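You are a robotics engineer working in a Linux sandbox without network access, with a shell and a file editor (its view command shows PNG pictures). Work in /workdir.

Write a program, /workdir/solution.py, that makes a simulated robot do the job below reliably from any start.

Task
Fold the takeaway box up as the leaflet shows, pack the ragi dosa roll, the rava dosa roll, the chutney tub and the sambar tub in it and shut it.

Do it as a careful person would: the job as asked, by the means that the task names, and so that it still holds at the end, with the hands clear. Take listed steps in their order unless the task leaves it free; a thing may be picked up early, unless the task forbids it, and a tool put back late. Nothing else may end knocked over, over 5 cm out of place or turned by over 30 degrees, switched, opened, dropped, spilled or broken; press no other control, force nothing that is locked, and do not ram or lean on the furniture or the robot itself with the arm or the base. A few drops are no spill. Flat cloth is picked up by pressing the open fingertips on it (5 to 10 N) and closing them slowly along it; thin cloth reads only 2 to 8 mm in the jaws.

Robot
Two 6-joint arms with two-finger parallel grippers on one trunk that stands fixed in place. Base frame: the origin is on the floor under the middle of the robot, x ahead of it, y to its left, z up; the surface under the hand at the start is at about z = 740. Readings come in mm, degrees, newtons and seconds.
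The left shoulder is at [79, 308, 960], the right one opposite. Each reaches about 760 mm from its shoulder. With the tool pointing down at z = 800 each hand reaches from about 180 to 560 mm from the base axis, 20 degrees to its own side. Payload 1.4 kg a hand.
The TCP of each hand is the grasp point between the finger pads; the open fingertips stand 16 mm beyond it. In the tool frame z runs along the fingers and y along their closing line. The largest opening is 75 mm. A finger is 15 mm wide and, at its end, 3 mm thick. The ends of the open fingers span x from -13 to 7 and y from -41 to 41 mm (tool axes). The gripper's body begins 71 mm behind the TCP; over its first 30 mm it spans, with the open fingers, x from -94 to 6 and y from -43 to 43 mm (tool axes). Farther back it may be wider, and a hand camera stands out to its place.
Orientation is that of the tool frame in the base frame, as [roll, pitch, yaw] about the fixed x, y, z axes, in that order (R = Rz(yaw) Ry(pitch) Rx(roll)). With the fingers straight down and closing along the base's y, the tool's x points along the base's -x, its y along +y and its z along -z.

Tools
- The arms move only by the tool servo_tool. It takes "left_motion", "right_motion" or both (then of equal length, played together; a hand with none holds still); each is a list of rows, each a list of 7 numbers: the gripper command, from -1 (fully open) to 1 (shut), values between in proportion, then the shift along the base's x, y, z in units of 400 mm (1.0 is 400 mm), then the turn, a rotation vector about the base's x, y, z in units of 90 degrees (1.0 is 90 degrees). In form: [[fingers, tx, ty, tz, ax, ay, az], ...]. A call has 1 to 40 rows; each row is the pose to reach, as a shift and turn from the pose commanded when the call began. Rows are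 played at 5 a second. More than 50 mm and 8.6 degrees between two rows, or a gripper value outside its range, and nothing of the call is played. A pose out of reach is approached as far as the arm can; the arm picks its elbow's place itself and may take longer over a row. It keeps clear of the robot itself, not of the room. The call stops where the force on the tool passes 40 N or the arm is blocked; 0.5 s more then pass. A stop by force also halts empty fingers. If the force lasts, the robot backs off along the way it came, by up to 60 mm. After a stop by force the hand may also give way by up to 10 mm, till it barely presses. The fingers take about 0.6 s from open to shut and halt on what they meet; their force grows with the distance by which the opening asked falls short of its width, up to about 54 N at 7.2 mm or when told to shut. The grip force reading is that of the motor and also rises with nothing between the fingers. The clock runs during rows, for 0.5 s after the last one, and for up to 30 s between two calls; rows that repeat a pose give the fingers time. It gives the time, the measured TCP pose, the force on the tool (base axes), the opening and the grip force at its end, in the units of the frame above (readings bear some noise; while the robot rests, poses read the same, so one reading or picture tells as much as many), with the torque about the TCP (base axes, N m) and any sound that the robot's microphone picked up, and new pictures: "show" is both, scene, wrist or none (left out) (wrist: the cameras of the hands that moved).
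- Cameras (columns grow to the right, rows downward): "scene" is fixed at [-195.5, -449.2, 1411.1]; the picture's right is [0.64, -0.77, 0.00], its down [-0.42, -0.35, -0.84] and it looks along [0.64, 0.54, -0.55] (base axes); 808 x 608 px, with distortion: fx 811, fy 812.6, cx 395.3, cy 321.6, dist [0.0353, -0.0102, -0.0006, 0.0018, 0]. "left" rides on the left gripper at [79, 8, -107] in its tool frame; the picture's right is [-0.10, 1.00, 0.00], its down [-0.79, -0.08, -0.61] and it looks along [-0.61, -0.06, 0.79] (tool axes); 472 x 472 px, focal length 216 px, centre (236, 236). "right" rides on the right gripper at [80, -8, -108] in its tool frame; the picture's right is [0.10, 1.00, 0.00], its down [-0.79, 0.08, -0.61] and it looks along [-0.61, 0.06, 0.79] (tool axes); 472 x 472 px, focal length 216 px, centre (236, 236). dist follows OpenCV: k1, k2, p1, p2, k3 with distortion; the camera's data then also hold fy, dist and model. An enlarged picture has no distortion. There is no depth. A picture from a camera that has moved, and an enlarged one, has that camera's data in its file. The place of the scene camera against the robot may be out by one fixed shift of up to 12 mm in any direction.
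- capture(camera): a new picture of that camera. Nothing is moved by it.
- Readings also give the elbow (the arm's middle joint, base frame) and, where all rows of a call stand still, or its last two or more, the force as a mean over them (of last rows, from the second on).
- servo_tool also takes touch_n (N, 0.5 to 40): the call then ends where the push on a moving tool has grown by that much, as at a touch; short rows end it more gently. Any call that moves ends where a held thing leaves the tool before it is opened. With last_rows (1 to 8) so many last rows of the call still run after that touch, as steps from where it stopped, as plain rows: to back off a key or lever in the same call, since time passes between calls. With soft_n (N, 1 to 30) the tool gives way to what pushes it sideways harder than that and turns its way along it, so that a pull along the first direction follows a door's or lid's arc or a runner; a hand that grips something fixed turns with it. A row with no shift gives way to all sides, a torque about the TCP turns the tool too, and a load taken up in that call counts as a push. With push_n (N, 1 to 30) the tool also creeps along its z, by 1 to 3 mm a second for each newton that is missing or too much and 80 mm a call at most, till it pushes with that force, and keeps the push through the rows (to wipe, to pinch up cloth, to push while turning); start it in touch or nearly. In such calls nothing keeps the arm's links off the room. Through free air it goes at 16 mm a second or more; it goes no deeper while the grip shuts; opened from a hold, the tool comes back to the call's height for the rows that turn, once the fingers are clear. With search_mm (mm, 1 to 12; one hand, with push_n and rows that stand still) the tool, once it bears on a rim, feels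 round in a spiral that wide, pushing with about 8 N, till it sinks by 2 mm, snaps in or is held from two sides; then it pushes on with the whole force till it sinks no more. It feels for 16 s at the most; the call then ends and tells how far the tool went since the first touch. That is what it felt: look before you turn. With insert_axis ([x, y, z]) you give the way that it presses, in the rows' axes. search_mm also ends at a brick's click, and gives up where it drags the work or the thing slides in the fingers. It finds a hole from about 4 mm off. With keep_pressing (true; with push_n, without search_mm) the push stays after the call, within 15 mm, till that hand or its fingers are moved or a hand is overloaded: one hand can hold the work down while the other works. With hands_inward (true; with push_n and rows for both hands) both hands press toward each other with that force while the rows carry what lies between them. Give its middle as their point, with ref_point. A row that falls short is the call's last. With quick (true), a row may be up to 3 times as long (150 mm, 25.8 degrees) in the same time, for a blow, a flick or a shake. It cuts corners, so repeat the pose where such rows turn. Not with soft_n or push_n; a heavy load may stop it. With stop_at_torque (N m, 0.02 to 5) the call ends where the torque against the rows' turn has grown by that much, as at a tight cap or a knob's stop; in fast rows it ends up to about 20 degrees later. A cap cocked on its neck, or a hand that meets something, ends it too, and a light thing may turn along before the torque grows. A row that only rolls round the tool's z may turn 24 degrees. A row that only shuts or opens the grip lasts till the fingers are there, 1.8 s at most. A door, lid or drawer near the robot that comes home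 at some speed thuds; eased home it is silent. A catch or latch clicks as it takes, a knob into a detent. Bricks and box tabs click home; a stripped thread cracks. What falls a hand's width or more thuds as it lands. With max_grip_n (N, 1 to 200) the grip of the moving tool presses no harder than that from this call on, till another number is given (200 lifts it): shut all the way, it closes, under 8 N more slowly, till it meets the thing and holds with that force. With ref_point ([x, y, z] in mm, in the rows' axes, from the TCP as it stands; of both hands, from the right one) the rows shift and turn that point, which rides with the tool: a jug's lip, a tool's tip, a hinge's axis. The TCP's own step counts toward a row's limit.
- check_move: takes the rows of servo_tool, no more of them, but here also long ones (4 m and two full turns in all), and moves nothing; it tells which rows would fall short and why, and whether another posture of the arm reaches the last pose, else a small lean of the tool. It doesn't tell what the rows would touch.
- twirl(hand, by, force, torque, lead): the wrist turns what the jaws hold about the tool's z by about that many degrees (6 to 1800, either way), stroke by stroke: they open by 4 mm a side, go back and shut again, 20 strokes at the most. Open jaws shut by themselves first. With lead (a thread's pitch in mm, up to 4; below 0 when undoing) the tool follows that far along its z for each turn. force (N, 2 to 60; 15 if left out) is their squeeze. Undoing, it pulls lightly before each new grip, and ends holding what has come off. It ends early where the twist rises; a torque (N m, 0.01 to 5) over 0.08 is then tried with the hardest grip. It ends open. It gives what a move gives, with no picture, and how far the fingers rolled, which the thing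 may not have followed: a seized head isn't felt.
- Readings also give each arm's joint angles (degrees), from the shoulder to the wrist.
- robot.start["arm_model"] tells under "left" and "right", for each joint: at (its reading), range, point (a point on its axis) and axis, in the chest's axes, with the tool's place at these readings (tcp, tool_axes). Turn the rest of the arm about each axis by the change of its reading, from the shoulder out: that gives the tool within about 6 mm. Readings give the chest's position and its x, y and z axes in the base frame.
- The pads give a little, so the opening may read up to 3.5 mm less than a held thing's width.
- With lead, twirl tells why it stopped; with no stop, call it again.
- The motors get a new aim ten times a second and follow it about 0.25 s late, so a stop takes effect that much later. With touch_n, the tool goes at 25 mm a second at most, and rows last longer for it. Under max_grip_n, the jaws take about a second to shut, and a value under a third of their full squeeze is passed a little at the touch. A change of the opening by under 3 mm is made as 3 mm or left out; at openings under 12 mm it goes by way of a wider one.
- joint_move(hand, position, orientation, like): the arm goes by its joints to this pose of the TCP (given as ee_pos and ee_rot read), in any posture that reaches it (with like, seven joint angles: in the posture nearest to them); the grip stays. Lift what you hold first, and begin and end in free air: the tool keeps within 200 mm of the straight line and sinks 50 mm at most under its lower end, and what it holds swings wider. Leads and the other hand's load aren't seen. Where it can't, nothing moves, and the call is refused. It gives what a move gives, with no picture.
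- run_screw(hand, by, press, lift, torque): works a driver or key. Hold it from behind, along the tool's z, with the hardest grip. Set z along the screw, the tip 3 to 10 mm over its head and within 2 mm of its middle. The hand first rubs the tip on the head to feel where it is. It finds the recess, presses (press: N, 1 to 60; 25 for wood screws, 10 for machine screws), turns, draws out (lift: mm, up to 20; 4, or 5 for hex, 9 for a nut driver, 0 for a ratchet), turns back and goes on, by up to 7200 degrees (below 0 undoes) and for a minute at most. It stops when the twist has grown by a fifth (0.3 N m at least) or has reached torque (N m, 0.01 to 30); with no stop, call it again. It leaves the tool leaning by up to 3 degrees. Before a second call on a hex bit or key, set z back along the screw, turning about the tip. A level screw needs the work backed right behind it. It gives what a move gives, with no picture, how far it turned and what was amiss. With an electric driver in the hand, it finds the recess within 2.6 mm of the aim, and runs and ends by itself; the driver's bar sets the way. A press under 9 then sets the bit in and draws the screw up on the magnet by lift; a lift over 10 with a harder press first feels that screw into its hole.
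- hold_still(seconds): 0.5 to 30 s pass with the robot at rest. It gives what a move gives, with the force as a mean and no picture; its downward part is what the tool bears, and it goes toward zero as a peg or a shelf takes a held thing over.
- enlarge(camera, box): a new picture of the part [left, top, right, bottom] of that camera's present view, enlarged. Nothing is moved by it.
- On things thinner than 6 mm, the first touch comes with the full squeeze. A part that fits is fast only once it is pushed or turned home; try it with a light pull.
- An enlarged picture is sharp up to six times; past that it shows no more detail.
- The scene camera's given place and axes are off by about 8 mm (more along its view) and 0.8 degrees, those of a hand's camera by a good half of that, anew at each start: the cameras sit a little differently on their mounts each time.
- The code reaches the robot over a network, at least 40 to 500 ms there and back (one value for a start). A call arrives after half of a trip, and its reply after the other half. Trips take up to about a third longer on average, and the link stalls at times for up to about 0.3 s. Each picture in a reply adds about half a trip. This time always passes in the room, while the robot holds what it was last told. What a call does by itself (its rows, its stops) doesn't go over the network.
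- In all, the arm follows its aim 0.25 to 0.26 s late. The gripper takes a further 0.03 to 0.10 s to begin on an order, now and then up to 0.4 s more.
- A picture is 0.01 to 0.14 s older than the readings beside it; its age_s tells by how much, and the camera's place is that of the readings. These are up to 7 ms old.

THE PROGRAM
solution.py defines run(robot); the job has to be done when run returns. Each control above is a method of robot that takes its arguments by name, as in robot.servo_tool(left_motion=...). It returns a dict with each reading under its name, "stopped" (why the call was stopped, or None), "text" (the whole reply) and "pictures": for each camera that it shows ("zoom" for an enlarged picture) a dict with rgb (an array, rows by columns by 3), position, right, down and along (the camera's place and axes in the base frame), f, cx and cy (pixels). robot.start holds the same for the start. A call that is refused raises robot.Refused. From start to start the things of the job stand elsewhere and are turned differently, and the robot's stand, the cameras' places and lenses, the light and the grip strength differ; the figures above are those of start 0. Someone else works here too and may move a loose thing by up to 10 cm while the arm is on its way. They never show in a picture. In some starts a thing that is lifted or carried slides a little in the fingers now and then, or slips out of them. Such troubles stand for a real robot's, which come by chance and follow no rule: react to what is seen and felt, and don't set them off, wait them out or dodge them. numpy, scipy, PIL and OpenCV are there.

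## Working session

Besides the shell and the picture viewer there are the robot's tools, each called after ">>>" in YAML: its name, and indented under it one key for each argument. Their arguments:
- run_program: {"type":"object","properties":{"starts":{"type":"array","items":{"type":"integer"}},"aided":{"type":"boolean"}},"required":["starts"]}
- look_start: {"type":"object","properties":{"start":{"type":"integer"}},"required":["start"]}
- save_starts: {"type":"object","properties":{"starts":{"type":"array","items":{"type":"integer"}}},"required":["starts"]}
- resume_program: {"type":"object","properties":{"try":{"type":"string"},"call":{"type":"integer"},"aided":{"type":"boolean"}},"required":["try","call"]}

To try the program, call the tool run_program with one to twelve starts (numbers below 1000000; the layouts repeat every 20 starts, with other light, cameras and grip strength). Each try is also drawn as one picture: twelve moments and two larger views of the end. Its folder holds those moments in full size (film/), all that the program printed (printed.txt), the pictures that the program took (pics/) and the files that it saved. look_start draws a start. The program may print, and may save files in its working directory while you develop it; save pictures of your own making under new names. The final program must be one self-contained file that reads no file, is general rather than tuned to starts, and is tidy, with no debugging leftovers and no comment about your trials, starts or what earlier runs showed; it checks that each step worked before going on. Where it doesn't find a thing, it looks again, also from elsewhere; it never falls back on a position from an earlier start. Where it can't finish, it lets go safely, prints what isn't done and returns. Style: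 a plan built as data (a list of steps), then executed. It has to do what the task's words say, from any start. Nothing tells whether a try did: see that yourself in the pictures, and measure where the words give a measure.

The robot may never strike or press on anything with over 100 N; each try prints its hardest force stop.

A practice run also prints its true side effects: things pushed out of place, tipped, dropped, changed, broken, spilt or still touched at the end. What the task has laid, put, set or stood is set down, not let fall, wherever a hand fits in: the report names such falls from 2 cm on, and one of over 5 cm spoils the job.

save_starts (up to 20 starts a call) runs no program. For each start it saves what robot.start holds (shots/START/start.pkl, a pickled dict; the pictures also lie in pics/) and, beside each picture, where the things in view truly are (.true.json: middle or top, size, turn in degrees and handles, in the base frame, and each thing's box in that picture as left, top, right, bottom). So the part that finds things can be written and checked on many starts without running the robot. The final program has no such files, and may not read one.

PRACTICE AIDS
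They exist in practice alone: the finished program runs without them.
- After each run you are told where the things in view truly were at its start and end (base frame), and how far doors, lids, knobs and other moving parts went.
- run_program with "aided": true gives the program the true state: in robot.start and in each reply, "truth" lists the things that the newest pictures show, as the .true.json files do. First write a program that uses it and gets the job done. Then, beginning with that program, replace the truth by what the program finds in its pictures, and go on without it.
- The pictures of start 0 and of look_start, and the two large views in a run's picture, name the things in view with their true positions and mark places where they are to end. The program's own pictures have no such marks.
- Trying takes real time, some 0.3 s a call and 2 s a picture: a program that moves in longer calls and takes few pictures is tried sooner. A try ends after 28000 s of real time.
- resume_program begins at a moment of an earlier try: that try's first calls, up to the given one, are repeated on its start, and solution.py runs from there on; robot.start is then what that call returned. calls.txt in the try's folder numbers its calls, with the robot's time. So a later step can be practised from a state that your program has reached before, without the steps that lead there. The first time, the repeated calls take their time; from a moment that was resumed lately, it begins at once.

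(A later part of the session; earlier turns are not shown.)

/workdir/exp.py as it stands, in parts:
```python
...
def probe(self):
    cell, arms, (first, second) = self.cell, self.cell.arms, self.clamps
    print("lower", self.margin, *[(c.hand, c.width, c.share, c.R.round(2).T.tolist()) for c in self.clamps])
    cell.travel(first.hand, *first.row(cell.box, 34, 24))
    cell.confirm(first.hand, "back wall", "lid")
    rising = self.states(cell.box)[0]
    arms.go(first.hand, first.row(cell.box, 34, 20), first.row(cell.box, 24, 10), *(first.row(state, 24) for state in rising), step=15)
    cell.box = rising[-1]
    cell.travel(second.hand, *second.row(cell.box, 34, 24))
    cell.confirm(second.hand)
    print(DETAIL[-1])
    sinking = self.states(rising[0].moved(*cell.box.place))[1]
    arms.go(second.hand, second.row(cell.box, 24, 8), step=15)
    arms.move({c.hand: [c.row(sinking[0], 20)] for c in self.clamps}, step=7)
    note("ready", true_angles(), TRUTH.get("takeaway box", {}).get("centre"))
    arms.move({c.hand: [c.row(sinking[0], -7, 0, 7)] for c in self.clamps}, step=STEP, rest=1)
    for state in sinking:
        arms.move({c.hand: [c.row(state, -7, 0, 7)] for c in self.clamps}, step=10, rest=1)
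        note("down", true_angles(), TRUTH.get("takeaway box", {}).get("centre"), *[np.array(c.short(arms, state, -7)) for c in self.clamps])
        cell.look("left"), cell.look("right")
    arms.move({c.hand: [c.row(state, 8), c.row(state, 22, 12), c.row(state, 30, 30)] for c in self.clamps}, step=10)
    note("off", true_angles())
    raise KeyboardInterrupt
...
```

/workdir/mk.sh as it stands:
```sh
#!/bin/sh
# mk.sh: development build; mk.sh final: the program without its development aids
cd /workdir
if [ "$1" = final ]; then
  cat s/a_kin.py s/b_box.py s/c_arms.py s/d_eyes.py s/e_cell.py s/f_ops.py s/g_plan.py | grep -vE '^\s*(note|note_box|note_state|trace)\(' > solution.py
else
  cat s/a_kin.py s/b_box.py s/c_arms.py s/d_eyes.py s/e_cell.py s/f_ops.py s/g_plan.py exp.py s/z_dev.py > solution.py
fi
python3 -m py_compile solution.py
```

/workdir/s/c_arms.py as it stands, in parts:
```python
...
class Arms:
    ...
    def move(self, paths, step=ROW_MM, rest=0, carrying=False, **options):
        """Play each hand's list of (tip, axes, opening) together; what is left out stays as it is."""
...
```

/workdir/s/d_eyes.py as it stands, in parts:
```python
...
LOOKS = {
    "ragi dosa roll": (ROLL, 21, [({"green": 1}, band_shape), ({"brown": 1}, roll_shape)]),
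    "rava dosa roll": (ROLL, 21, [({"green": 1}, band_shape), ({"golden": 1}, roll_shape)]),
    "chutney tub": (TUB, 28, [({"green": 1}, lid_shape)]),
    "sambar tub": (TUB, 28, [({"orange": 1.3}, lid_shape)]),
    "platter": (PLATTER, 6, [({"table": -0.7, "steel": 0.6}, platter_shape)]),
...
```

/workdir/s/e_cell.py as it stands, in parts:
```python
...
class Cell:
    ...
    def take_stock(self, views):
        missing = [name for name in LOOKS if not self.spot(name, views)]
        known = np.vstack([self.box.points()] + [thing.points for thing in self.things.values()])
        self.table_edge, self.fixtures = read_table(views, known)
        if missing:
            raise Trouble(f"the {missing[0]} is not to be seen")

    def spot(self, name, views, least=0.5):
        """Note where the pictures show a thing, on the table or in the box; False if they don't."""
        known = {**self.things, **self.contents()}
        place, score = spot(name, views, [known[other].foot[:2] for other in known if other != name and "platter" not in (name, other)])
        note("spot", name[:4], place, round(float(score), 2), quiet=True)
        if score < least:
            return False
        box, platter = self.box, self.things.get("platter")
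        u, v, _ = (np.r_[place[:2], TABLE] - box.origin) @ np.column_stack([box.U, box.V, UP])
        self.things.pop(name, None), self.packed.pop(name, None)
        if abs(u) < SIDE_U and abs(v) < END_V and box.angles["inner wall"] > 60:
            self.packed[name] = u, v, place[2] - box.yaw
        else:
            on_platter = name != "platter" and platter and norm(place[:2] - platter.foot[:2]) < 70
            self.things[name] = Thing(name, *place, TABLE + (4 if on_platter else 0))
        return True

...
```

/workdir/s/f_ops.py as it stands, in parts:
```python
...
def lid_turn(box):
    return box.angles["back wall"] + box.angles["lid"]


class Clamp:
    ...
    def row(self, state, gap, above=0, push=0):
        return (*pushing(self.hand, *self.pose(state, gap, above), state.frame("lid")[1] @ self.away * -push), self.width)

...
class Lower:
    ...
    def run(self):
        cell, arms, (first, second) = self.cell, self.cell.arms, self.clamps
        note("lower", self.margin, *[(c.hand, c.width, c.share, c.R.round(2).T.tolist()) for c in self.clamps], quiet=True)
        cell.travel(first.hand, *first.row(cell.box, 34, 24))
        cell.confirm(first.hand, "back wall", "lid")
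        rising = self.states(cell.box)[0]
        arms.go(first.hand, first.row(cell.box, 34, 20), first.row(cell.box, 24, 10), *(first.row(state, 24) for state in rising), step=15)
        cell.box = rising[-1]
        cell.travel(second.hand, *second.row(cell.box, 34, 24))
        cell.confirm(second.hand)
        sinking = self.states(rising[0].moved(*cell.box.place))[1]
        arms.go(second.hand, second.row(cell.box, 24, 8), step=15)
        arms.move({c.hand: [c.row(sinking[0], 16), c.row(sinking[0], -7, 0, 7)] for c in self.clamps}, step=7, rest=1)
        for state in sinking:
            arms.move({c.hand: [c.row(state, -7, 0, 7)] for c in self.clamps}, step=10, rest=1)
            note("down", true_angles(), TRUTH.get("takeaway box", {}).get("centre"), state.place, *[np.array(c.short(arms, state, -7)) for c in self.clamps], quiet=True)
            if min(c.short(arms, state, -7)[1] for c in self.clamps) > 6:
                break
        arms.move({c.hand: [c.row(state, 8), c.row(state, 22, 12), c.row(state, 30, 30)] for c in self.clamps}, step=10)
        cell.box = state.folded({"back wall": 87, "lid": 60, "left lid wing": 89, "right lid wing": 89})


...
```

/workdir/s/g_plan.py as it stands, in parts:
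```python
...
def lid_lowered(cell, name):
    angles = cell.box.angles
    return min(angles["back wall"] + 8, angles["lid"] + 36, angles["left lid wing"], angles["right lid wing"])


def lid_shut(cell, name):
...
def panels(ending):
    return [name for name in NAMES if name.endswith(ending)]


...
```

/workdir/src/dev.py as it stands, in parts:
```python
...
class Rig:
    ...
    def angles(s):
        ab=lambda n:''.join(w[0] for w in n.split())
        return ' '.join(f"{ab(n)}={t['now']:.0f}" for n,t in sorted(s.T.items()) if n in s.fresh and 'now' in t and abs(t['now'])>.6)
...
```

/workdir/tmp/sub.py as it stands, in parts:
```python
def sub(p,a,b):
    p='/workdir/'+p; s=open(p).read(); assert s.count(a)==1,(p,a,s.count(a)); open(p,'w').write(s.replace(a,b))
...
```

```bash
cd /workdir && cat s/d_eyes.py
```

```text
# ------------------------------------------------------------------ seeing

TABLE = 740.0
CAMERA = np.array([79.5, 0, -123.5])  # from the fingertips, in the tool's axes
FINGERTIPS = np.array([[5.5, -39, -2.5], [5.5, 39, -2.5]])  # where that camera sees the open fingers end
HAND_ERROR = np.array([0.7, 0.7, 0.7, 3, 3, 3])  # turn and shift that the joints' zeros leave unexplained
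CARD_COLOUR = np.array([0.145, 0.255, np.log(180)])
ZERO_ERROR = np.radians([0.7, 0.8, 1, 2.5, 2.5, 4])
COLOURS = {"table": (0.6, 0.1, 0.25, 0.22), "green": (-0.5, 0.8, 0.35, 0.5), "orange": (0.56, 0.95, 0.22, 0.58),
           "golden": (0.31, 0.62, 0.17, 0.22), "brown": (0.235, 0.235, 0.065, 0.09), "steel": (0.05, 0.11, 0.09, 0.1)}


def ramp(value, low, high):
    return np.clip((value - low) / (high - low), 0, 1)


def edge_table():
    """Points along the panels' edges, and the half planes that bound each panel."""
    points, fences = [], np.zeros((len(NAMES), 6, 3))
    for index, (parent, crease, away, outline) in enumerate(PANELS.values()):
        outline = np.array(outline, float)
        for k, (a, b) in enumerate(zip(outline, np.roll(outline, -1, axis=0))):
            out = unit((b - a)[::-1] * [1, -1])
            out *= np.sign(out @ (a - outline.mean(axis=0)))
            fences[index, k] = *out, out @ a
            if parent is None or abs((a - crease) @ away) + abs((b - crease) @ away) > 1:
                count = int(norm(b - a) / 8)
                points += [(index, *(a + (b - a) * (i + 0.5) / count), *unit(b - a)) for i in range(count)]
    points = np.array(points)
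    return points[:, 0].astype(int), points[:, 1:3], points[:, 3:], fences


EDGE_PANEL, EDGE_POINT, EDGE_WAY, FENCES = edge_table()
CORNERS = np.array([(outline + outline[-1:] * 2)[:6] for _, _, _, outline in PANELS.values()])
HANGS_ON = np.eye(len(NAMES), dtype=bool)
for child, parent in enumerate(PARENTS):
    HANGS_ON[child] |= HANGS_ON[parent]


def sample(image, pixels):
    pixels = np.asarray(pixels, np.float32) - 0.5
    return cv2.remap(image, pixels.reshape(len(pixels), -1, 2), None, cv2.INTER_LINEAR).reshape(pixels.shape[:-1])


def colours(picture):
    """For each pixel, as logarithms: red over green, green over blue, and brightness."""
    rgb = picture["rgb"].astype(np.float32)
    if picture.get("dist") is not None:
        lens = np.array([[picture["f"], 0, picture["cx"]], [0, picture.get("fy", picture["f"]), picture["cy"]], [0, 0, 1]])
        rgb = cv2.undistort(rgb, lens, np.array(picture["dist"], float))
    light = np.log(cv2.GaussianBlur(rgb, (0, 0), 0.8) + 4)
    return np.dstack([light[..., :2] - light[..., 1:], light.max(axis=-1)])


def tint_of(pictures):
    """A camera's colour cast: first guessed from the grey gripper, then told by the card."""
    pixels = np.array([colours(picture) for picture in pictures])
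    card = np.median(pixels[:, 330:460, 190:290], axis=(0, 1, 2)) + CARD_COLOUR
    pixels = pixels[:, :240:2, ::2]
    for _ in range(4):
        near = pixels[(norm((pixels - card)[..., :2]) < 0.08) & (pixels[..., 2] > np.log(100))]
        card = np.median(near, axis=0) if len(near) > 500 else np.r_[card[:2], CARD_COLOUR[2]]
    return card - CARD_COLOUR


class View:
    """A picture from a hand's camera, sorted by colour, with the place from which it was taken."""

    def __init__(self, picture, hand, q, other_arm, tint, mount):
        self.f, self.centre = picture["f"], np.array([picture["cx"], picture["cy"]], float)
        tip, R = forward(hand, q, true=False)[:2]
        self.hand, self.q, self.mount, self.error = hand, q, mount, np.zeros(6)
        self.offset, self.facing = (picture["position"] - tip) @ R, [picture[k] for k in ("right", "down", "along")] @ R
        self.shift(0)

        red, yellow, bright = np.moveaxis(colours(picture) - tint, -1, 0).astype(np.float32, order="C")
        shade = ramp(bright, np.log(150), np.log(100))
        self.red, self.yellow = red, yellow
        self.card = ramp(yellow - 0.09 * shade, 0.15, 0.22) * ramp(red - 0.3 * yellow, 0.42, 0.2) * ramp(red, -0.08, 0.06)
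        boxed = cv2.morphologyEx(self.card + self.like("green") + self.like("orange"), cv2.MORPH_CLOSE, np.ones((27, 27)))
        self.verdict = self.card - (1 - self.card) * np.maximum(boxed < 0.5, self.like("table"))
        self.slopes = [cv2.Sobel(bright, -1, dx, 1 - dx) / 8 for dx in (1, 0)]

        self.dark = (np.hypot(red, yellow - 0.03) < 0.19) & (bright < np.log(105))
        self.hidden = cv2.morphologyEx(self.dark.astype(np.uint8), cv2.MORPH_OPEN, np.ones((3, 3)))
        self.hide(other_arm, RADII + 6)

    def hide(self, centres, radii):
        """Leave out what these balls cover."""
        for pixel, depth, radius in zip(*self.project(centres), np.resize(radii, len(centres))):
            if depth > radius:
                cv2.circle(self.hidden, pixel.astype(int).tolist(), int(radius * self.f / depth), 1, -1)
        self.clear = 1 - cv2.dilate(self.hidden, np.ones((7, 7))).astype(np.float32)
        self.votes = cv2.resize(self.verdict * (1 - self.hidden), None, fx=0.25, fy=0.25, interpolation=cv2.INTER_AREA)

    def shift(self, change):
        """Correct the hand's pose: a turn about its fingertips (degrees) and a shift."""
        self.error = self.error + change
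        tip, R, self.joint_points, self.joint_axes = forward(self.hand, self.q)
        self.tip, self.R = tip + self.error[3:], Rotation.from_rotvec(self.error[:3], degrees=True).as_matrix() @ R
        self.eye, self.axes = self.tip + self.R @ (self.offset + self.mount), self.facing @ self.R.T

    def like(self, colour):
        red, yellow, red_spread, yellow_spread = COLOURS[colour]
        return ramp(np.hypot((self.red - red) / red_spread, (self.yellow - yellow) / yellow_spread), 1.3, 0.7)

    def project(self, points):
        seen = (points - self.eye) @ self.axes.T
        return self.centre + self.f * seen[..., :2] / np.maximum(seen[..., 2:], 1), seen[..., 2]

    def rays(self, pixels):
        return (pixels - self.centre) / self.f @ self.axes[:2] + self.axes[2]

    def mount_error(self):
        """How far the camera sits from its given place, told by where the open fingertips show."""
        lines, sums = [], []
        for fingertip in self.tip + FINGERTIPS @ self.R.T:
            left, top = self.project(fingertip)[0].astype(int) - 26
            rows, columns = np.nonzero(self.hidden[top:top + 52, left:left + 52])
            if not len(rows) or rows.min() < 2:
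                return np.full(3, np.nan)
            top += rows.min() - 2
            rows, columns = np.nonzero(self.dark[top:top + 20, left:left + 52])
            end = [left + columns[rows <= rows.min() + 1].mean() + 0.5, top + rows.min()]
            ray = unit(self.rays(np.array(end)))
            lines.append(np.eye(3) - np.outer(ray, ray))
            sums.append(lines[-1] @ (fingertip - self.eye))
        return self.mount + np.linalg.solve(sum(lines), sum(sums)) @ self.R

    def cast(self, shifts, axes, pixels):
        """Which panel each pixel shows (-1 for none), and at what depth."""
        eye = np.einsum("pk,pkj->pj", self.eye - shifts, axes)[:, None]
        rays = self.rays(pixels) @ axes
        depth = -eye[..., 2] / (rays[..., 2] + 1e-9)
        flat = eye[..., :2] + times(depth, rays[..., :2])
        inside = (flat @ np.swapaxes(FENCES[..., :2], 1, 2) <= FENCES[:, None, :, 2] + 1).all(axis=-1)
        depth = np.where(inside & (depth > 0), depth, 1e6)
        return np.where(depth.min(axis=0) < 1e6, depth.argmin(axis=0), -1), depth.min(axis=0)

    def edges(self, shifts, axes):
        """The box's edges that should show: panel, point, pixel, direction across, and whether it is an outline."""
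        points = shifts[EDGE_PANEL] + np.einsum("nij,nj->ni", axes[EDGE_PANEL, :, :2], EDGE_POINT)
        pixels, depth = self.project(points)
        keep = (depth > 30) & (np.abs(pixels - self.centre) < self.centre - 4).all(axis=1)
        keep &= sample(self.clear, pixels) > 0.5
        panel, points, pixels, depth = EDGE_PANEL[keep], points[keep], pixels[keep], depth[keep]
        ways = np.einsum("nij,nj->ni", axes[panel, :, :2], EDGE_WAY[keep])
        across = unit((self.project(points + ways)[0] - pixels + 1e-9)[:, ::-1] * [1, -1])
        shown, reach = self.cast(shifts, axes, np.concatenate([pixels, pixels + 3 * across, pixels - 3 * across]))
        _, ahead, behind = shown.reshape(3, -1)
        outline = (ahead < 0) != (behind < 0)
        tilt = np.abs(dot(axes[ahead, :, 2], axes[behind, :, 2]))
        step = np.maximum(*(np.abs(dot(points - shifts[beside], axes[beside, :, 2])) for beside in (ahead, behind)))
        keep = (reach[:len(depth)] > depth - 4) & (outline | (tilt < cos(30)) | (step > 5))
        across *= np.where(behind < 0, -1, 1)[:, None]
        faces = axes[panel, :, 2] * CARD / 2
        points = points + times(outline * np.sign(dot(self.project(points + faces)[0] - pixels, across)), faces)
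        return panel[keep], points[keep], self.project(points[keep])[0], across[keep], outline[keep]

    def contrast(self, pixels, across, outline, reach):
        """How much each edge shows at each whole offset within reach."""
        if not len(pixels):
            return np.zeros((0, 2 * reach + 1))
        line = pixels[:, None] + np.arange(-reach - 3, reach + 4)[:, None] * across[:, None]
        slope = np.abs(sum(sample(image, line) * across[:, k:k + 1] for k, image in enumerate(self.slopes)))
        crease = np.tanh(cv2.filter2D(slope, -1, np.array([[1, 2, 3, 2, 1]]) / 9) / 0.05)
        card = sample(self.card, line)
        rim = cv2.filter2D(card, -1, np.array([[1, 2, 3, 0, -3, -2, -1]]) / 6)
        inner = crease * cv2.filter2D(card, -1, np.ones((1, 7)) / 7)
        return (np.where(outline[:, None], rim, inner) * sample(self.clear, line))[:, 3:-3]

    def support(self, shifts, axes):
        """How well each of the box's edges shows just where it should, and which of them are outlines."""
        _, _, pixels, across, outline = self.edges(shifts, axes)
        return (self.contrast(pixels, across, outline, 2) * [0.8, 1, 1, 1, 0.8]).max(axis=1), outline

    def cover(self, shifts, axes):
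        """The votes within the box's silhouette: 1 for card, -1 for something else, 0 where the robot is."""
        mask = np.zeros(self.votes.shape, np.uint8)
        pixels, depth = self.project(shifts[:, None] + CORNERS @ np.swapaxes(axes[..., :2], 1, 2))
        for outline in (pixels.clip(-8000, 8000) * 4 - 8).astype(np.int32)[depth.min(axis=1) > 5]:
            cv2.fillConvexPoly(mask, outline, 1, shift=4)
        return self.votes[mask > 0]


def refine(box, views, reaches, slack, drift=40.0, learn=False):
    """Move the box, its creases and the cameras till the model's edges lie on those in the pictures.

    slack: how far each crease may be off; drift: how far the box may be; learn: find the joints' zeros too.
    """
    start = np.r_[box.origin[:2], box.yaw, [box.angles[name] for name in NAMES]]
    spreads = np.r_[drift, drift, drift / 2.5, [slack.get(name, 0.7) for name in NAMES],
                    np.tile(ZERO_ERROR, 2), np.tile(HAND_ERROR, len(views))]
    now, zeros = start.copy(), len(start)
    for reach in reaches:
        shifts, axes = box.frames()
        hinges, lines = shifts + np.einsum("pij,pj->pi", axes, CREASES), np.einsum("pij,pj->pi", axes, CREASE_LINES)
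        lines[0] = 0
        normal = np.diag(spreads ** -2)
        pull = -np.concatenate([now - start, *ZEROS.values()] + [view.error for view in views]) / spreads ** 2
        for k, view in enumerate(views):
            panel, points, pixels, across, outline = view.edges(shifts, axes)
            contrast = view.contrast(pixels, across, outline, reach)
            offsets = np.arange(-reach, reach + 1)
            peak = np.argmax(contrast * (1 - 0.5 * np.abs(offsets) / reach), axis=1)
            near = np.maximum(contrast - 0.5 * contrast.max(axis=1, initial=0)[:, None], 0)
            near *= np.abs(offsets - offsets[peak, None]) <= 2
            miss = near @ offsets / (near.sum(axis=1) + 1e-6)
            weight = ramp(contrast[np.arange(len(peak)), peak], 0.25, 0.7) * np.where(outline, 1, 0.4 * (reach < 9))
            weight /= (1 + (3 * miss / reach) ** 2) * (2 + reach / 3) ** 2
            sideways = across @ view.axes[:2] - times(dot(across, pixels - view.centre) / view.f, view.axes[2])
            gain = times(view.f / view.project(points)[1], sideways)

            def swing(pivots, directions):
                return dot(np.cross(points[:, None] - pivots, gain[:, None]), directions)

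            J = np.zeros((len(panel), len(spreads)))
            J[:, :3] = np.c_[gain[:, :2], np.radians(swing(box.origin, UP))]
            J[:, 3:zeros] = np.radians(swing(hinges, lines)) * HANGS_ON[panel]
            J[:, zeros + 6 * HANDS.index(view.hand):][:, :6] = -swing(view.joint_points, view.joint_axes) * learn
            J[:, zeros + 12 + 6 * k:][:, :6] = -np.c_[np.radians(swing(view.tip, np.eye(3))), gain]
            normal += J.T @ times(weight, J)
            pull += J.T @ (weight * miss)
        change = np.linalg.solve(normal, pull)
        now += change[:zeros]
        parts = change[zeros:].reshape(-1, 6)
        for hand, part in zip(HANDS, parts):
            ZEROS[hand] += part * learn
        for view, part in zip(views, parts[2:]):
            view.shift(part)
        box = Box(*now[:3], box.origin[2], dict(zip(NAMES, now[3:])))
    return box


def calibrate(box, views):
    """Fit the box and the joints' zeros, afresh, to pictures from many postures."""
    for zeros in ZEROS.values():
        zeros[:] = 0
    for view in views:
        view.shift(-view.error)
    return refine(box, views, (24, 16, 16, 12, 12, 8, 8, 5, 4, 3, 3), {}, learn=True)


def overlap(box, views):
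    return sum(view.cover(*box.frames()).sum() for view in views)


def likeness(box, views):
    return overlap(box, views) + sum(3 * np.sum(view.support(*box.frames())[0] - 0.35) for view in views)


def fits(box, view):
    """How well a picture bears the box out, from 0 to 1; a picture that shows none of it says nothing against it."""
    votes, (support, outline) = view.cover(*box.frames()), view.support(*box.frames())
    return min((votes.sum() + 40) / (np.abs(votes).sum() + 40), (support[outline].sum() + 8) / (outline.sum() + 8))


def slide(box, views):
    """Shift and turn the box, in ever smaller steps, till it covers the most card."""
    for step in np.repeat((48, 24, 12, 6), 3):
        moves = np.array(list(itertools.product((0, -step, step), repeat=3))) * [1, 1, 0.25]
        box = max((box.moved(*box.place + move) for move in moves), key=lambda box: overlap(box, views))
    return box


FRONT_CREASES = {"front wall": range(0, 91, 10), "wall top": (0, 30, 55, 75, 90), "inner wall": (0, 30, 50, 70, 90)}
BACK_CREASES = {"back wall": range(0, 91, 6), "lid": range(-10, 96, 5)}
LID_CREASES = [{"back wall": range(30, 93, 5), "lid": range(20, 97, 4)}] + [
    {name: range(10, 111, 5)} for name in ("left lid wing", "right lid wing", "lid flap")]
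ALL_CREASES = [BACK_CREASES, FRONT_CREASES] + [
    {name: range(-80, 161, 5)} for name in NAMES[1:] if name not in {**BACK_CREASES, **FRONT_CREASES}]


def scan(box, views, loose):
    """Try the loose creases at all their angles. loose: groups of {crease: angles} that are tried together."""
    for group in loose:
        options = [box] + [box.folded(dict(zip(group, angles))) for angles in itertools.product(*group.values())]
        options[1:] = sorted(options[1:], key=lambda box: -overlap(box, views))[:60]
        box = options[np.argmax([likeness(option, views) + 6 * (option is box) for option in options])]
    return box


def find_again(guesses, views, loose):
    """The box as the pictures show it, from guesses of its place and its creases, the likeliest first."""
    slack = {**dict.fromkeys(NAMES, 2.0), **{name: 10.0 for group in loose for name in group}}
    found = []
    for guess, sliding in [(guesses[0], False)] + [(guess, True) for guess in guesses]:
        for view in views:
            view.shift(-view.error)
        box = scan(slide(guess, views) if sliding else guess, views, loose)
        box = scan(refine(slide(box, views) if sliding else box, views, (14, 10, 7, 5), slack), views, loose)
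        box = refine(box, views, (8, 5, 4, 3), slack)
        found.append((likeness(box, views), box))
        if all(fits(box, view) > 0.8 for view in views):
            break
    return refine(max(found, key=lambda pair: pair[0])[1], views, (4, 3, 3), slack)


# The table as seen from above.
GRAIN = 4.0
FARTHEST = 760.0  # nothing of the job is sought beyond the arms' reach
GRID = np.stack(np.meshgrid(np.arange(60, 960, GRAIN), np.arange(-760, 760, GRAIN), indexing="ij"), axis=-1)


def from_above(views, layer, height):
    """A colour layer of the pictures, laid on a level plane; near pictures count most."""
    points, total, weight = np.dstack([GRID, np.full(GRID.shape[:2], height)]), 0, 1e-3
    for view in views:
        pixels, depth = view.project(points)
        share = sample(view.clear, pixels) * (depth > 0) * (300 / norm(points - view.eye)) ** 4
        total, weight = total + share * sample(layer(view).astype(np.float32), pixels), weight + share
    return (total / weight).astype(np.float32)


def stencil(reach, shape):
    """A function of a thing's own (u, v), drawn at the grid's grain."""
    line = GRAIN * np.arange(-(reach // GRAIN), reach // GRAIN + 1)
    return shape(*np.meshgrid(line, line, indexing="ij")).astype(np.float32)


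def match(pairs, yaws, taken=()):
    """The (x, y, yaw), away from places that are taken, at which all these stencils lie best on their maps, and how well."""
    best, allowed = (-np.inf, None), np.all([GRID[..., 0] < FARTHEST] + [norm(GRID - place) > 27 for place in taken], axis=0)
    for yaw in yaws:
        score = allowed
        for layer, shape in pairs:
            shape = cv2.warpAffine(shape, cv2.getRotationMatrix2D((len(shape) // 2,) * 2, float(yaw), 1), shape.shape)
            score = score * cv2.filter2D(layer, -1, shape, borderType=cv2.BORDER_CONSTANT).clip(0) ** (1 / len(pairs))
        if score.max() > best[0]:
            row, column = np.unravel_index(np.argmax(score), score.shape)
            near = np.s_[max(row - 2, 0):row + 3, max(column - 2, 0):column + 3]
            peak = np.maximum(score[near] - score.max() + 0.1 * abs(score.max()), 1e-9)
            best = (score.max(), np.r_[np.tensordot(peak, GRID[near]) / peak.sum(), yaw])
    return best[1], best[0]


def inside_less_round(inside, round_):
    return inside / inside.sum() - round_ / round_.sum()


def blank_shape(u, v):
    beyond = np.stack([u, v], axis=-1) @ FENCES[:, None, :, :2].swapaxes(2, 3) - FENCES[:, None, None, :, 2]
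    beyond = beyond.max(axis=-1).min(axis=0)
    return inside_less_round(beyond < 3, (beyond >= 3) & (beyond < 30))


def lid_shape(u, v):
    return inside_less_round(np.abs(np.hypot(u, v) - 21) < 6, np.abs(np.hypot(u, v) - 36) < 5)


def band_shape(u, v):
    return inside_less_round((np.abs(u) < 15) & (np.abs(v) < 15), np.abs(np.hypot(u, v) - 30) < 6)


def roll_shape(u, v):
    beyond = np.maximum(np.abs(u) - 16, np.abs(v) - 70)
    return inside_less_round((beyond < -1) & (np.abs(v) > 22), np.abs(beyond - 8) < 5)


def platter_shape(u, v):
    beyond = np.maximum(np.abs(u) - 62, np.abs(v) - 92)
    return inside_less_round(beyond < 0, np.abs(beyond - 12) < 9)


ROLL, TUB, PLATTER = (32, 140, 25), (56, 56, 28), (125, 185, 8)
# name: size, height at which it shows, and its marks, each as weights of colours and a shape
LOOKS = {
    "ragi dosa roll": (ROLL, 21, [({"green": 1}, band_shape), ({"brown": 1}, roll_shape)]),
    "rava dosa roll": (ROLL, 21, [({"green": 1}, band_shape), ({"golden": 1}, roll_shape)]),
    "chutney tub": (TUB, 28, [({"green": 1}, lid_shape)]),
    "sambar tub": (TUB, 28, [({"orange": 1.3}, lid_shape)]),
    "platter": (PLATTER, 6, [({"table": -0.7, "steel": 0.6}, platter_shape)]),
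}


class Thing:
    """A roll, a tub or the platter: where it lies; a roll's length is square to its yaw."""

    def __init__(self, name, x, y, yaw, bottom):
        self.size, self.yaw, self.foot = np.array(LOOKS[name][0], float), yaw, np.array([x, y, bottom])
        local = np.array(list(itertools.product(*(np.linspace(-s / 2, s / 2, int(s / 12) + 2) for s in self.size))))
        if "tub" in name:
            local[:, :2] *= np.minimum(1, self.size[0] / 2 / (norm(local[:, :2]) + 1e-6))[:, None]
        self.points = self.foot + UP * self.size[2] / 2 + local @ turn(UP, yaw).T


def spot(name, views, taken):
    """Where the pictures show a thing, as (x, y, yaw), and how surely."""
    size, height, marks = LOOKS[name]
    pairs = [(from_above(views, lambda view: sum(k * view.like(colour) for colour, k in weights.items()), TABLE + height),
              stencil(size[1] * 0.6 + 25, shape)) for weights, shape in marks]
    pose, score = match(pairs, [0] if size is TUB else range(0, 180, 8), taken)
    return (pose, score) if size is TUB else match(pairs, pose[2] + np.arange(-6, 6.1, 1.5), taken)


def read_table(views, taken):
    """The x of the table's near edge, and points on whatever stands up behind the things that are known."""
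    table = from_above(views, lambda view: view.like("table"), TABLE) > 0.4
    table = cv2.morphologyEx(table.astype(np.uint8), cv2.MORPH_OPEN, np.ones((3, 3)))
    labels, stats = cv2.connectedComponentsWithStats(table)[1:3]
    table = table * (stats[labels, cv2.CC_STAT_AREA] > 1500)
    top = cv2.fillConvexPoly(np.zeros_like(table), cv2.convexHull(cv2.findNonZero(table)), 1)
    edge = GRID[np.argmax(top.sum(axis=1) > 0.6 * top.sum(axis=1).max()), 0, 0]
    strange = cv2.erode(top, np.ones((9, 9))) & (1 - table) & (GRID[..., 0] > edge + 250)
    strange = cv2.morphologyEx(strange & (cKDTree(taken[:, :2]).query(GRID)[0] > 14), cv2.MORPH_OPEN, np.ones((9, 9)))
    columns = np.nonzero(strange.any(axis=0))[0][::3]
    foot = np.c_[GRID[np.argmax(strange[:, columns], axis=0), columns], np.full(len(columns), TABLE)]
    return edge, np.vstack([foot + rise * np.array([0.3, 0, 1]) for rise in range(0, 300, 15)])
```

```bash
cd /workdir && cat s/a_kin.py; cat tmp/dry.sh tmp/sub.py tmp/mkexp.sh
```

```text
"""Fold a takeaway box, pack two dosa rolls and two tubs in it, and shut it.

Lengths are in mm, angles in degrees (joint angles in radians), forces in N.
A hand's pose is the point between its fingertips and the tool's axes.
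"""
import collections
import contextlib
import itertools
import re

import cv2
import numpy as np
from scipy.spatial import cKDTree
from scipy.spatial.transform import Rotation

# ---------------------------------------------------------------- geometry

UP = np.array([0.0, 0.0, 1.0])


def cos(degrees):
    return np.cos(np.radians(degrees))


def sin(degrees):
    return np.sin(np.radians(degrees))


def wrap(degrees):
    return (degrees + 180) % 360 - 180


def dot(a, b):
    return np.sum(a * b, axis=-1)


def norm(v):
    return np.linalg.norm(v, axis=-1)


def unit(v):
    return np.asarray(v, float) / norm(v)[..., None]


def times(k, v):
    return np.asarray(k)[..., None] * v


def mix(a, b, degrees):
    """The direction that lies so many degrees from a toward b."""
    return times(cos(degrees), a) + times(sin(degrees), b)


def heading(degrees):
    return mix(np.array([1.0, 0, 0]), np.array([0, 1.0, 0]), degrees)


def turn(axis, degrees):
    return Rotation.from_rotvec(times(np.radians(degrees), unit(axis))).as_matrix()


def aim(z, x):
    """Tool axes with the fingers along z and the camera toward x."""
    z, x = np.broadcast_arrays(unit(z), x)
    x = unit(x - times(dot(x, z), z))
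    return np.stack([x, np.cross(z, x), z], axis=-1)


# -------------------------------------------------------------------- arms

HANDS = ("left", "right")
OTHER = {"left": "right", "right": "left"}
SHOULDER = {"left": np.array([60.0, 300, 960]), "right": np.array([60.0, -300, 960])}
OFFSET, UPPER_ARM, FOREARM, WRIST, CRANK = 20.0, 264.0, 252.2, 73.9, np.radians(13.8)
HAND = np.array([44.0, 0, 182.4])
TIP = np.array([0, 0, 16.0])
OPEN = 75.0
LIMITS = np.radians([[-110, 110], [-88, 118], [-90, 170], [-88, 88], [-88, 88], [-118, 118]])
STIFFNESS = np.array([280.0, 300, 280, 17, 15, 10])
FLEX = np.array([0.25, 0.25, 0.25, 0.1, 0.1, 0.1])  # share of a joint's lag by which its link bends unseen
ZEROS = {hand: np.zeros(6) for hand in HANDS}  # how far each joint stands beyond its reading, as the cameras tell
TRUNK = np.array([[(30, 0, 864), (140, 420, 28)], [(30, 0, 790), (128, 150, 60)]])  # chest and stand: middle, half size
BARRED = {hand: [] for hand in HANDS}  # postures that the robot has declined to take in the present step

# Balls that cover a hand: x, y, distance behind the tips, radius, and the
# radius that the robot's own collision check keeps free.
FINGER_BALLS = np.array([(0, 2, 6, 6, 8), (-3, 3, 18, 9, 10), (-9, 3, 33, 12, 15), (-22, 6, 60, 17, 24),
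                         (3, 2, 36, 9, 9), (6, 3, 56, 12, 12), (-8, 8, 72, 15, 15), (-55, 12, 80, 19, 20)], float)
BODY_BALLS = np.array([(-20, 20, 104, 25, 28), (-20, -20, 104, 25, 28), (-68, 20, 104, 26, 28),
                       (-68, -20, 104, 26, 28), (-44, 0, 145, 34, 34), (-44, 0, 185, 40, 42),
                       (80, 0, 123, 25, 26), (45, 0, 143, 12, 12), (15, 0, 160, 12, 12)], float)
JAW_SIDE = np.r_[np.tile([1, -1], len(FINGER_BALLS)), np.zeros(len(BODY_BALLS))]
HAND_BALLS = np.vstack([ball * [1, side, 1, 1, 1] for ball in FINGER_BALLS for side in (1, -1)] + [BODY_BALLS])
# Balls that cover the forearm: how far from the elbow, how far above the line to the wrist, and the same two radii.
FOREARM_BALLS = np.array([(252, 0, 54, 54), (180, 10, 40, 50), (110, 20, 40, 60), (30, 30, 50, 72), (0, 0, 50, 50)], float)
ARM_RADII = np.vstack([(40, 40), FOREARM_BALLS[:, 2:], [(36, 36)] * 3])  # wrist motor, forearm, upper arm
BEHIND = np.r_[HAND_BALLS[:, 2], [200] * len(ARM_RADII)]
RADII, GUARD_RADII = np.vstack([HAND_BALLS[:, 3:], ARM_RADII]).T


def inverse(hand, tip, R, true=True):
    """Joint readings for these poses (true ones, or as the robot reckons them), and how much reach is left."""
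    d = tip - R @ HAND - SHOULDER[hand]
    azimuth = np.arctan2(d[..., 1], d[..., 0])
    out = heading(np.degrees(azimuth))
    side = np.cross(UP, out)
    z, x = R[..., 2], R[..., 0]
    link = unit(z - times(dot(z, side), side))
    d = d - WRIST * link - OFFSET * out
    span = norm(d)
    rise = np.arctan2(d[..., 2], dot(d, out)) + np.arccos(
        np.clip((UPPER_ARM ** 2 + span ** 2 - FOREARM ** 2) / (2 * UPPER_ARM * span), -1, 1))
    fore = np.arctan2(d[..., 2] - UPPER_ARM * np.sin(rise), dot(d, out) - UPPER_ARM * np.cos(rise))
    pitch = (fore - np.arctan2(link[..., 2], dot(link, out)) - CRANK + np.pi) % (2 * np.pi) - np.pi
    x0 = np.cross(side, link)
    q = [azimuth, np.pi / 2 - rise, rise - fore + CRANK, pitch, np.arcsin(np.clip(dot(z, side), -1, 1)),
         np.arctan2(dot(np.cross(x0, x), z), dot(x0, x))]
    return np.stack(q, axis=-1) - true * ZEROS[hand], UPPER_ARM + FOREARM - span


def forward(hand, q, true=True):
    """Tip, tool axes, and a point on each joint's axis with that axis."""
    q = np.moveaxis(np.degrees(q + true * ZEROS[hand]), -1, 0)
    out = heading(q[0])
    side = np.cross(UP, out)
    fore = 90 - q[1] - q[2] + np.degrees(CRANK)
    link = mix(out, UP, 90 - q[1] - q[2] - q[3])
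    shoulder = SHOULDER[hand] + OFFSET * out
    elbow = shoulder + UPPER_ARM * mix(out, UP, 90 - q[1])
    pitch = elbow + FOREARM * mix(out, UP, fore)
    wrist = pitch + WRIST * link
    z, x0 = mix(link, side, q[4]), np.cross(side, link)
    R = aim(z, mix(x0, np.cross(z, x0), q[5]))
    points = np.stack(np.broadcast_arrays(SHOULDER[hand], shoulder, elbow, pitch, wrist, wrist), axis=-2)
    axes = np.stack(np.broadcast_arrays(UP, side, side, side, -x0, z), axis=-2)
    return wrist + R @ HAND, R, points, axes


def levers(hand, q, at):
    """Joint torques (N m) for each newton along x, y and z at a point."""
    _, _, points, axes = forward(hand, q)
    return np.cross(axes, np.asarray(at)[..., None, :] - points) / 1000


def pushing(hand, tip, R, force, at=None):
    """The pose to command so that the soft arm, held at this pose, pushes with this force."""
    q, _ = inverse(hand, tip, R)
    torque = dot(levers(hand, q, tip if at is None else at), np.asarray(force, float)[..., None, :])
    return forward(hand, q + torque / STIFFNESS * (1 + FLEX))[:2]


def overhang(R, way=-UP):
    """How far the foremost corner of the shut fingers lies beyond their tip, downward or in some other direction."""
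    x, y = R[..., 0] @ way, R[..., 1] @ way
    return np.maximum(7 * x, -13 * x) + 3 * np.abs(y)


def body(hand, tip, R, width):
    """Centres of the balls that cover the arm, and its margin to joint ends, reach, trunk and its own shoulder."""
    q, reach = inverse(hand, tip, R)
    _, _, points, axes = forward(hand, q)
    local = HAND_BALLS[:, :3] * [1, 1, -1] + times(times(np.asarray(width) / 2, JAW_SIDE), np.array([0, 1, 0]))
    on_hand = np.asarray(tip)[..., None, :] + local @ np.swapaxes(R, -1, -2)
    shoulder, elbow, pitch = (points[..., joint, :] for joint in (1, 2, 3))
    along = unit(pitch - elbow)
    on_arm = [points[..., 4, :] + 66 * axes[..., 4, :],
              *(elbow + far * along + high * np.cross(along, axes[..., 2, :]) for far, high in FOREARM_BALLS[:, :2]),
              *(shoulder + (elbow - shoulder) * k for k in (0.85, 0.68, 0.5))]
    balls = np.concatenate([on_hand, np.stack(on_arm, axis=-2)], axis=-2)
    margins = [reach, 2 * np.degrees(np.minimum(q - LIMITS[:, 0], LIMITS[:, 1] - q)).min(axis=-1),
               (norm(on_hand - shoulder[..., None, :]) - HAND_BALLS[:, 4]).min(axis=-1) - 50]
    margins += [(norm(np.maximum(np.abs(balls - middle) - half, 0)) - GUARD_RADII).min(axis=-1) - 15 for middle, half in TRUNK]
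    margins += [np.degrees(norm(q - barred)) - 8 for barred in BARRED[hand]]
    return balls, np.minimum.reduce(margins)


def arm_gap(balls, others):
    """Room between one arm in each of its poses and the other in the worst of its poses."""
    flat, gaps = balls.reshape(-1, 3), np.inf
    for other in others.reshape(-1, len(RADII), 3):
        squares = dot(flat, flat) + dot(other, other)[:, None] - 2 * other @ flat.T
        gaps = np.minimum(gaps, (np.sqrt(np.abs(squares)) - GUARD_RADII[:, None]).min(axis=0))
    return (gaps.reshape(balls.shape[:-1]) - GUARD_RADII).min(axis=-1) - 12


def clearance(balls, tree, skip_fingertips=False):
    """Room between an arm and a cloud of points."""
    room = np.full(balls.shape[:-2], 45.0)
    for part in (RADII < 20) & (BEHIND > 25 * skip_fingertips), (RADII >= 20) & (RADII < 30), RADII >= 30:
        distances = tree.query(balls[..., part, :], distance_upper_bound=RADII[part].max() + 45)[0]
        room = np.minimum(room, (distances - RADII[part]).min(axis=-1))
    return room
#!/bin/bash
# dry.sh N... : dry runs on two cores
cd /workdir; export OMP_NUM_THREADS=1 OPENBLAS_NUM_THREADS=1
printf "%s\n" "$@" | xargs -P2 -I{} sh -c 'python3 tmp/fake.py {} > tmp/dry{}.txt 2>&1'
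for i in "$@"; do grep -v "^peak" tmp/dry$i.txt | sed 's/ *LOW MARGIN \(.\)[a-z]* \(-[0-9]*\) \[[^]]*\]//g; s/Not done:.*//; s/The box is folded, packed and shut./OK/' | tr '\n' ' ' | cut -c1-650; echo; done
def sub(p,a,b):
    p='/workdir/'+p; s=open(p).read(); assert s.count(a)==1,(p,a,s.count(a)); open(p,'w').write(s.replace(a,b))
def between(p,a,b,new):
    p='/workdir/'+p; s=open(p).read(); assert s.count(a)==1,(p,a,s.count(a)); i=s.index(a); j=s.index(b,i) if b else len(s); open(p,'w').write(s[:i]+new+s[j:])
#!/bin/sh
# mkexp.sh RUN CALL FIRST_STEP [N_STEPS] : exp.py that goes on from a saved state
cat > /workdir/exp.py <<E


def run(robot):
    cell = Cell(robot)
    restore(cell, [s for n, _, s in pickle.load(open("/workdir/runs/$1/states.pkl", "rb")) if n == $2][0])
    try:
        for step in PLAN[$3:][:${4:-99}]:
            carry_out(cell, step)
    except Trouble as trouble:
        print("stopped", trouble)
        cell.retreat()
E
/workdir/mk.sh
```

```bash
cd /workdir && : > exp.py && python3 - <<'E'
import sys; sys.path.insert(0,'tmp')
from sub import *
sub('s/f_ops.py','''        arms.move({c.hand: [c.row(sinking[0], 16), c.row(sinking[0], -7, 0, 7)] for c in self.clamps}, step=7, rest=1)
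''','''        arms.move({c.hand: [c.row(sinking[0], 20)] for c in self.clamps}, step=7)
        arms.move({c.hand: [c.row(sinking[0], -7, 0, 7)] for c in self.clamps}, rest=1)  # briskly, or the pads creep off
''')
sub('s/g_plan.py','''    angles = cell.box.angles
    return min(angles["back wall"] + 8, angles["lid"] + 36, angles["left lid wing"], angles["right lid wing"])
''','''    angles = cell.box.angles
    allowance = 10 * (lid_turn(cell.box) > 143)  # so far down, a wing is hard to see, and splayed wide unless it is inside
    return min(angles["back wall"] + 8, angles["lid"] + 36, *(angles[name] + allowance for name in panels("wing")))
''')
sub('s/e_cell.py','def spot(self, name, views, least=0.5):','def spot(self, name, views, least=0.5):')
sub('s/e_cell.py','missing = [name for name in LOOKS if not self.spot(name, views)]','missing = [name for name in LOOKS if not self.spot(name, views, 0.43)]')
E
./mk.sh && time tmp/dry.sh 0 5 8 17 1 4
```

```text
== 0 rs 22 ->370,140,157 | ls 17 |rs 15 | rfe 34 | lbe 26 | lbe 25 | lfe 19 | lfe 30 | rbe 16 ->390,240,180 | rbe 17 ->390,100,150 | fw 28 ->310,80,170 |fw 32 |fw 32 |bw 16 ->370,200,170 | llw 14 ->365,0,280 | rlw 15 ->365,40,260 | lf 21 | rdr 25 | rdr 28 | ct 38 | st 30 | l 21 | l 25 | OK    calls 532 cpu 42 

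== 5 rs 32 | ls 15 ->350,60,170 |lbe 33 ->390,40,180 | lfe 31 | rfe 30 | rfe 30 | rbe 20 | rbe 24 | fw 32 | fw 32 | fw 32 | bw 26 ->390,100,180 | rlw 17 ->365,0,260 | llw 17 ->365,-40,280 | lf 18 |rdr 25 | rdr 28 | ct 44 | st 25 | l 21 | l 25 | OK    calls 499 cpu 50 

== 8 ls 28 ->390,-40,17 | ls 33 | rs 15 ->350,-60,10 |rbe 33 ->390,-40,0 | rfe 31 | lfe 30 | lfe 30 | lbe 20 | lbe 24 | fw 24 ->390,-40,-10 | fw 28 | fw 28 | bw 26 ->390,-100,0 | rlw 14 ->365,0,-100 | llw 14 ->365,-40,-80 | lf 18 |rdr 25 | rdr 28 | ct 44 | st 30 | l 21 | l 25 | OK    calls 513 cpu 53 

== 17 ls 28 ->390,-40,20 | ls 32 | rs 15 ->350,-60,10 |rfe 32 | rbe 34 | lfe 19 | lfe 31 | lbe 16 ->390,-60,0 | lbe 25 | fw 30 | fw 30 | fw 30 | bw 20 | rlw 14 ->365,0,-100 | llw 15 ->365,-40,-80 | lf 21 | rdr 25 | rdr 28 | ct 44 | st 30 | l 21 | l 25 | OK    calls 496 cpu 48 

== 1 rs 14 | ls 15 ->350,-60,190 |lfe 28 ->410,0,190 | rfe 24 | rfe 29 | rbe 22 | rbe 22 | lbe 20 | fw 20 | fw 20 | fw 20 | bw 26 ->390,100,180 | llw 14 ->365,0,280 | rlw 19 ->365,0,250 | lf 19 | rdr 25 | rdr 28 | ct 30 | st 30 | l 17 ->365,0,258 | l 25 | OK    calls 505 cpu 65 

== 4 ls 15 ->370,60,177 | ls 27 |rs 15 ->390,60,170 | lfe 32 | rfe 23 | rfe 34 | lbe 18 | rbe 16 ->390,40,180 | rbe 24 | fw 16 ->390,40,170 | fw 20 | fw 20 | bw 26 ->390,100,180 | llw 14 ->365,0,280 | rlw 15 ->365,40,260 | lf 21 | rdr 25 | rdr 28 | ct 44 | st 30 | l 21 | l 25 | OK    calls 510 cpu 46 

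real	2m42.048s
user	4m56.750s
sys	0m6.561s
```

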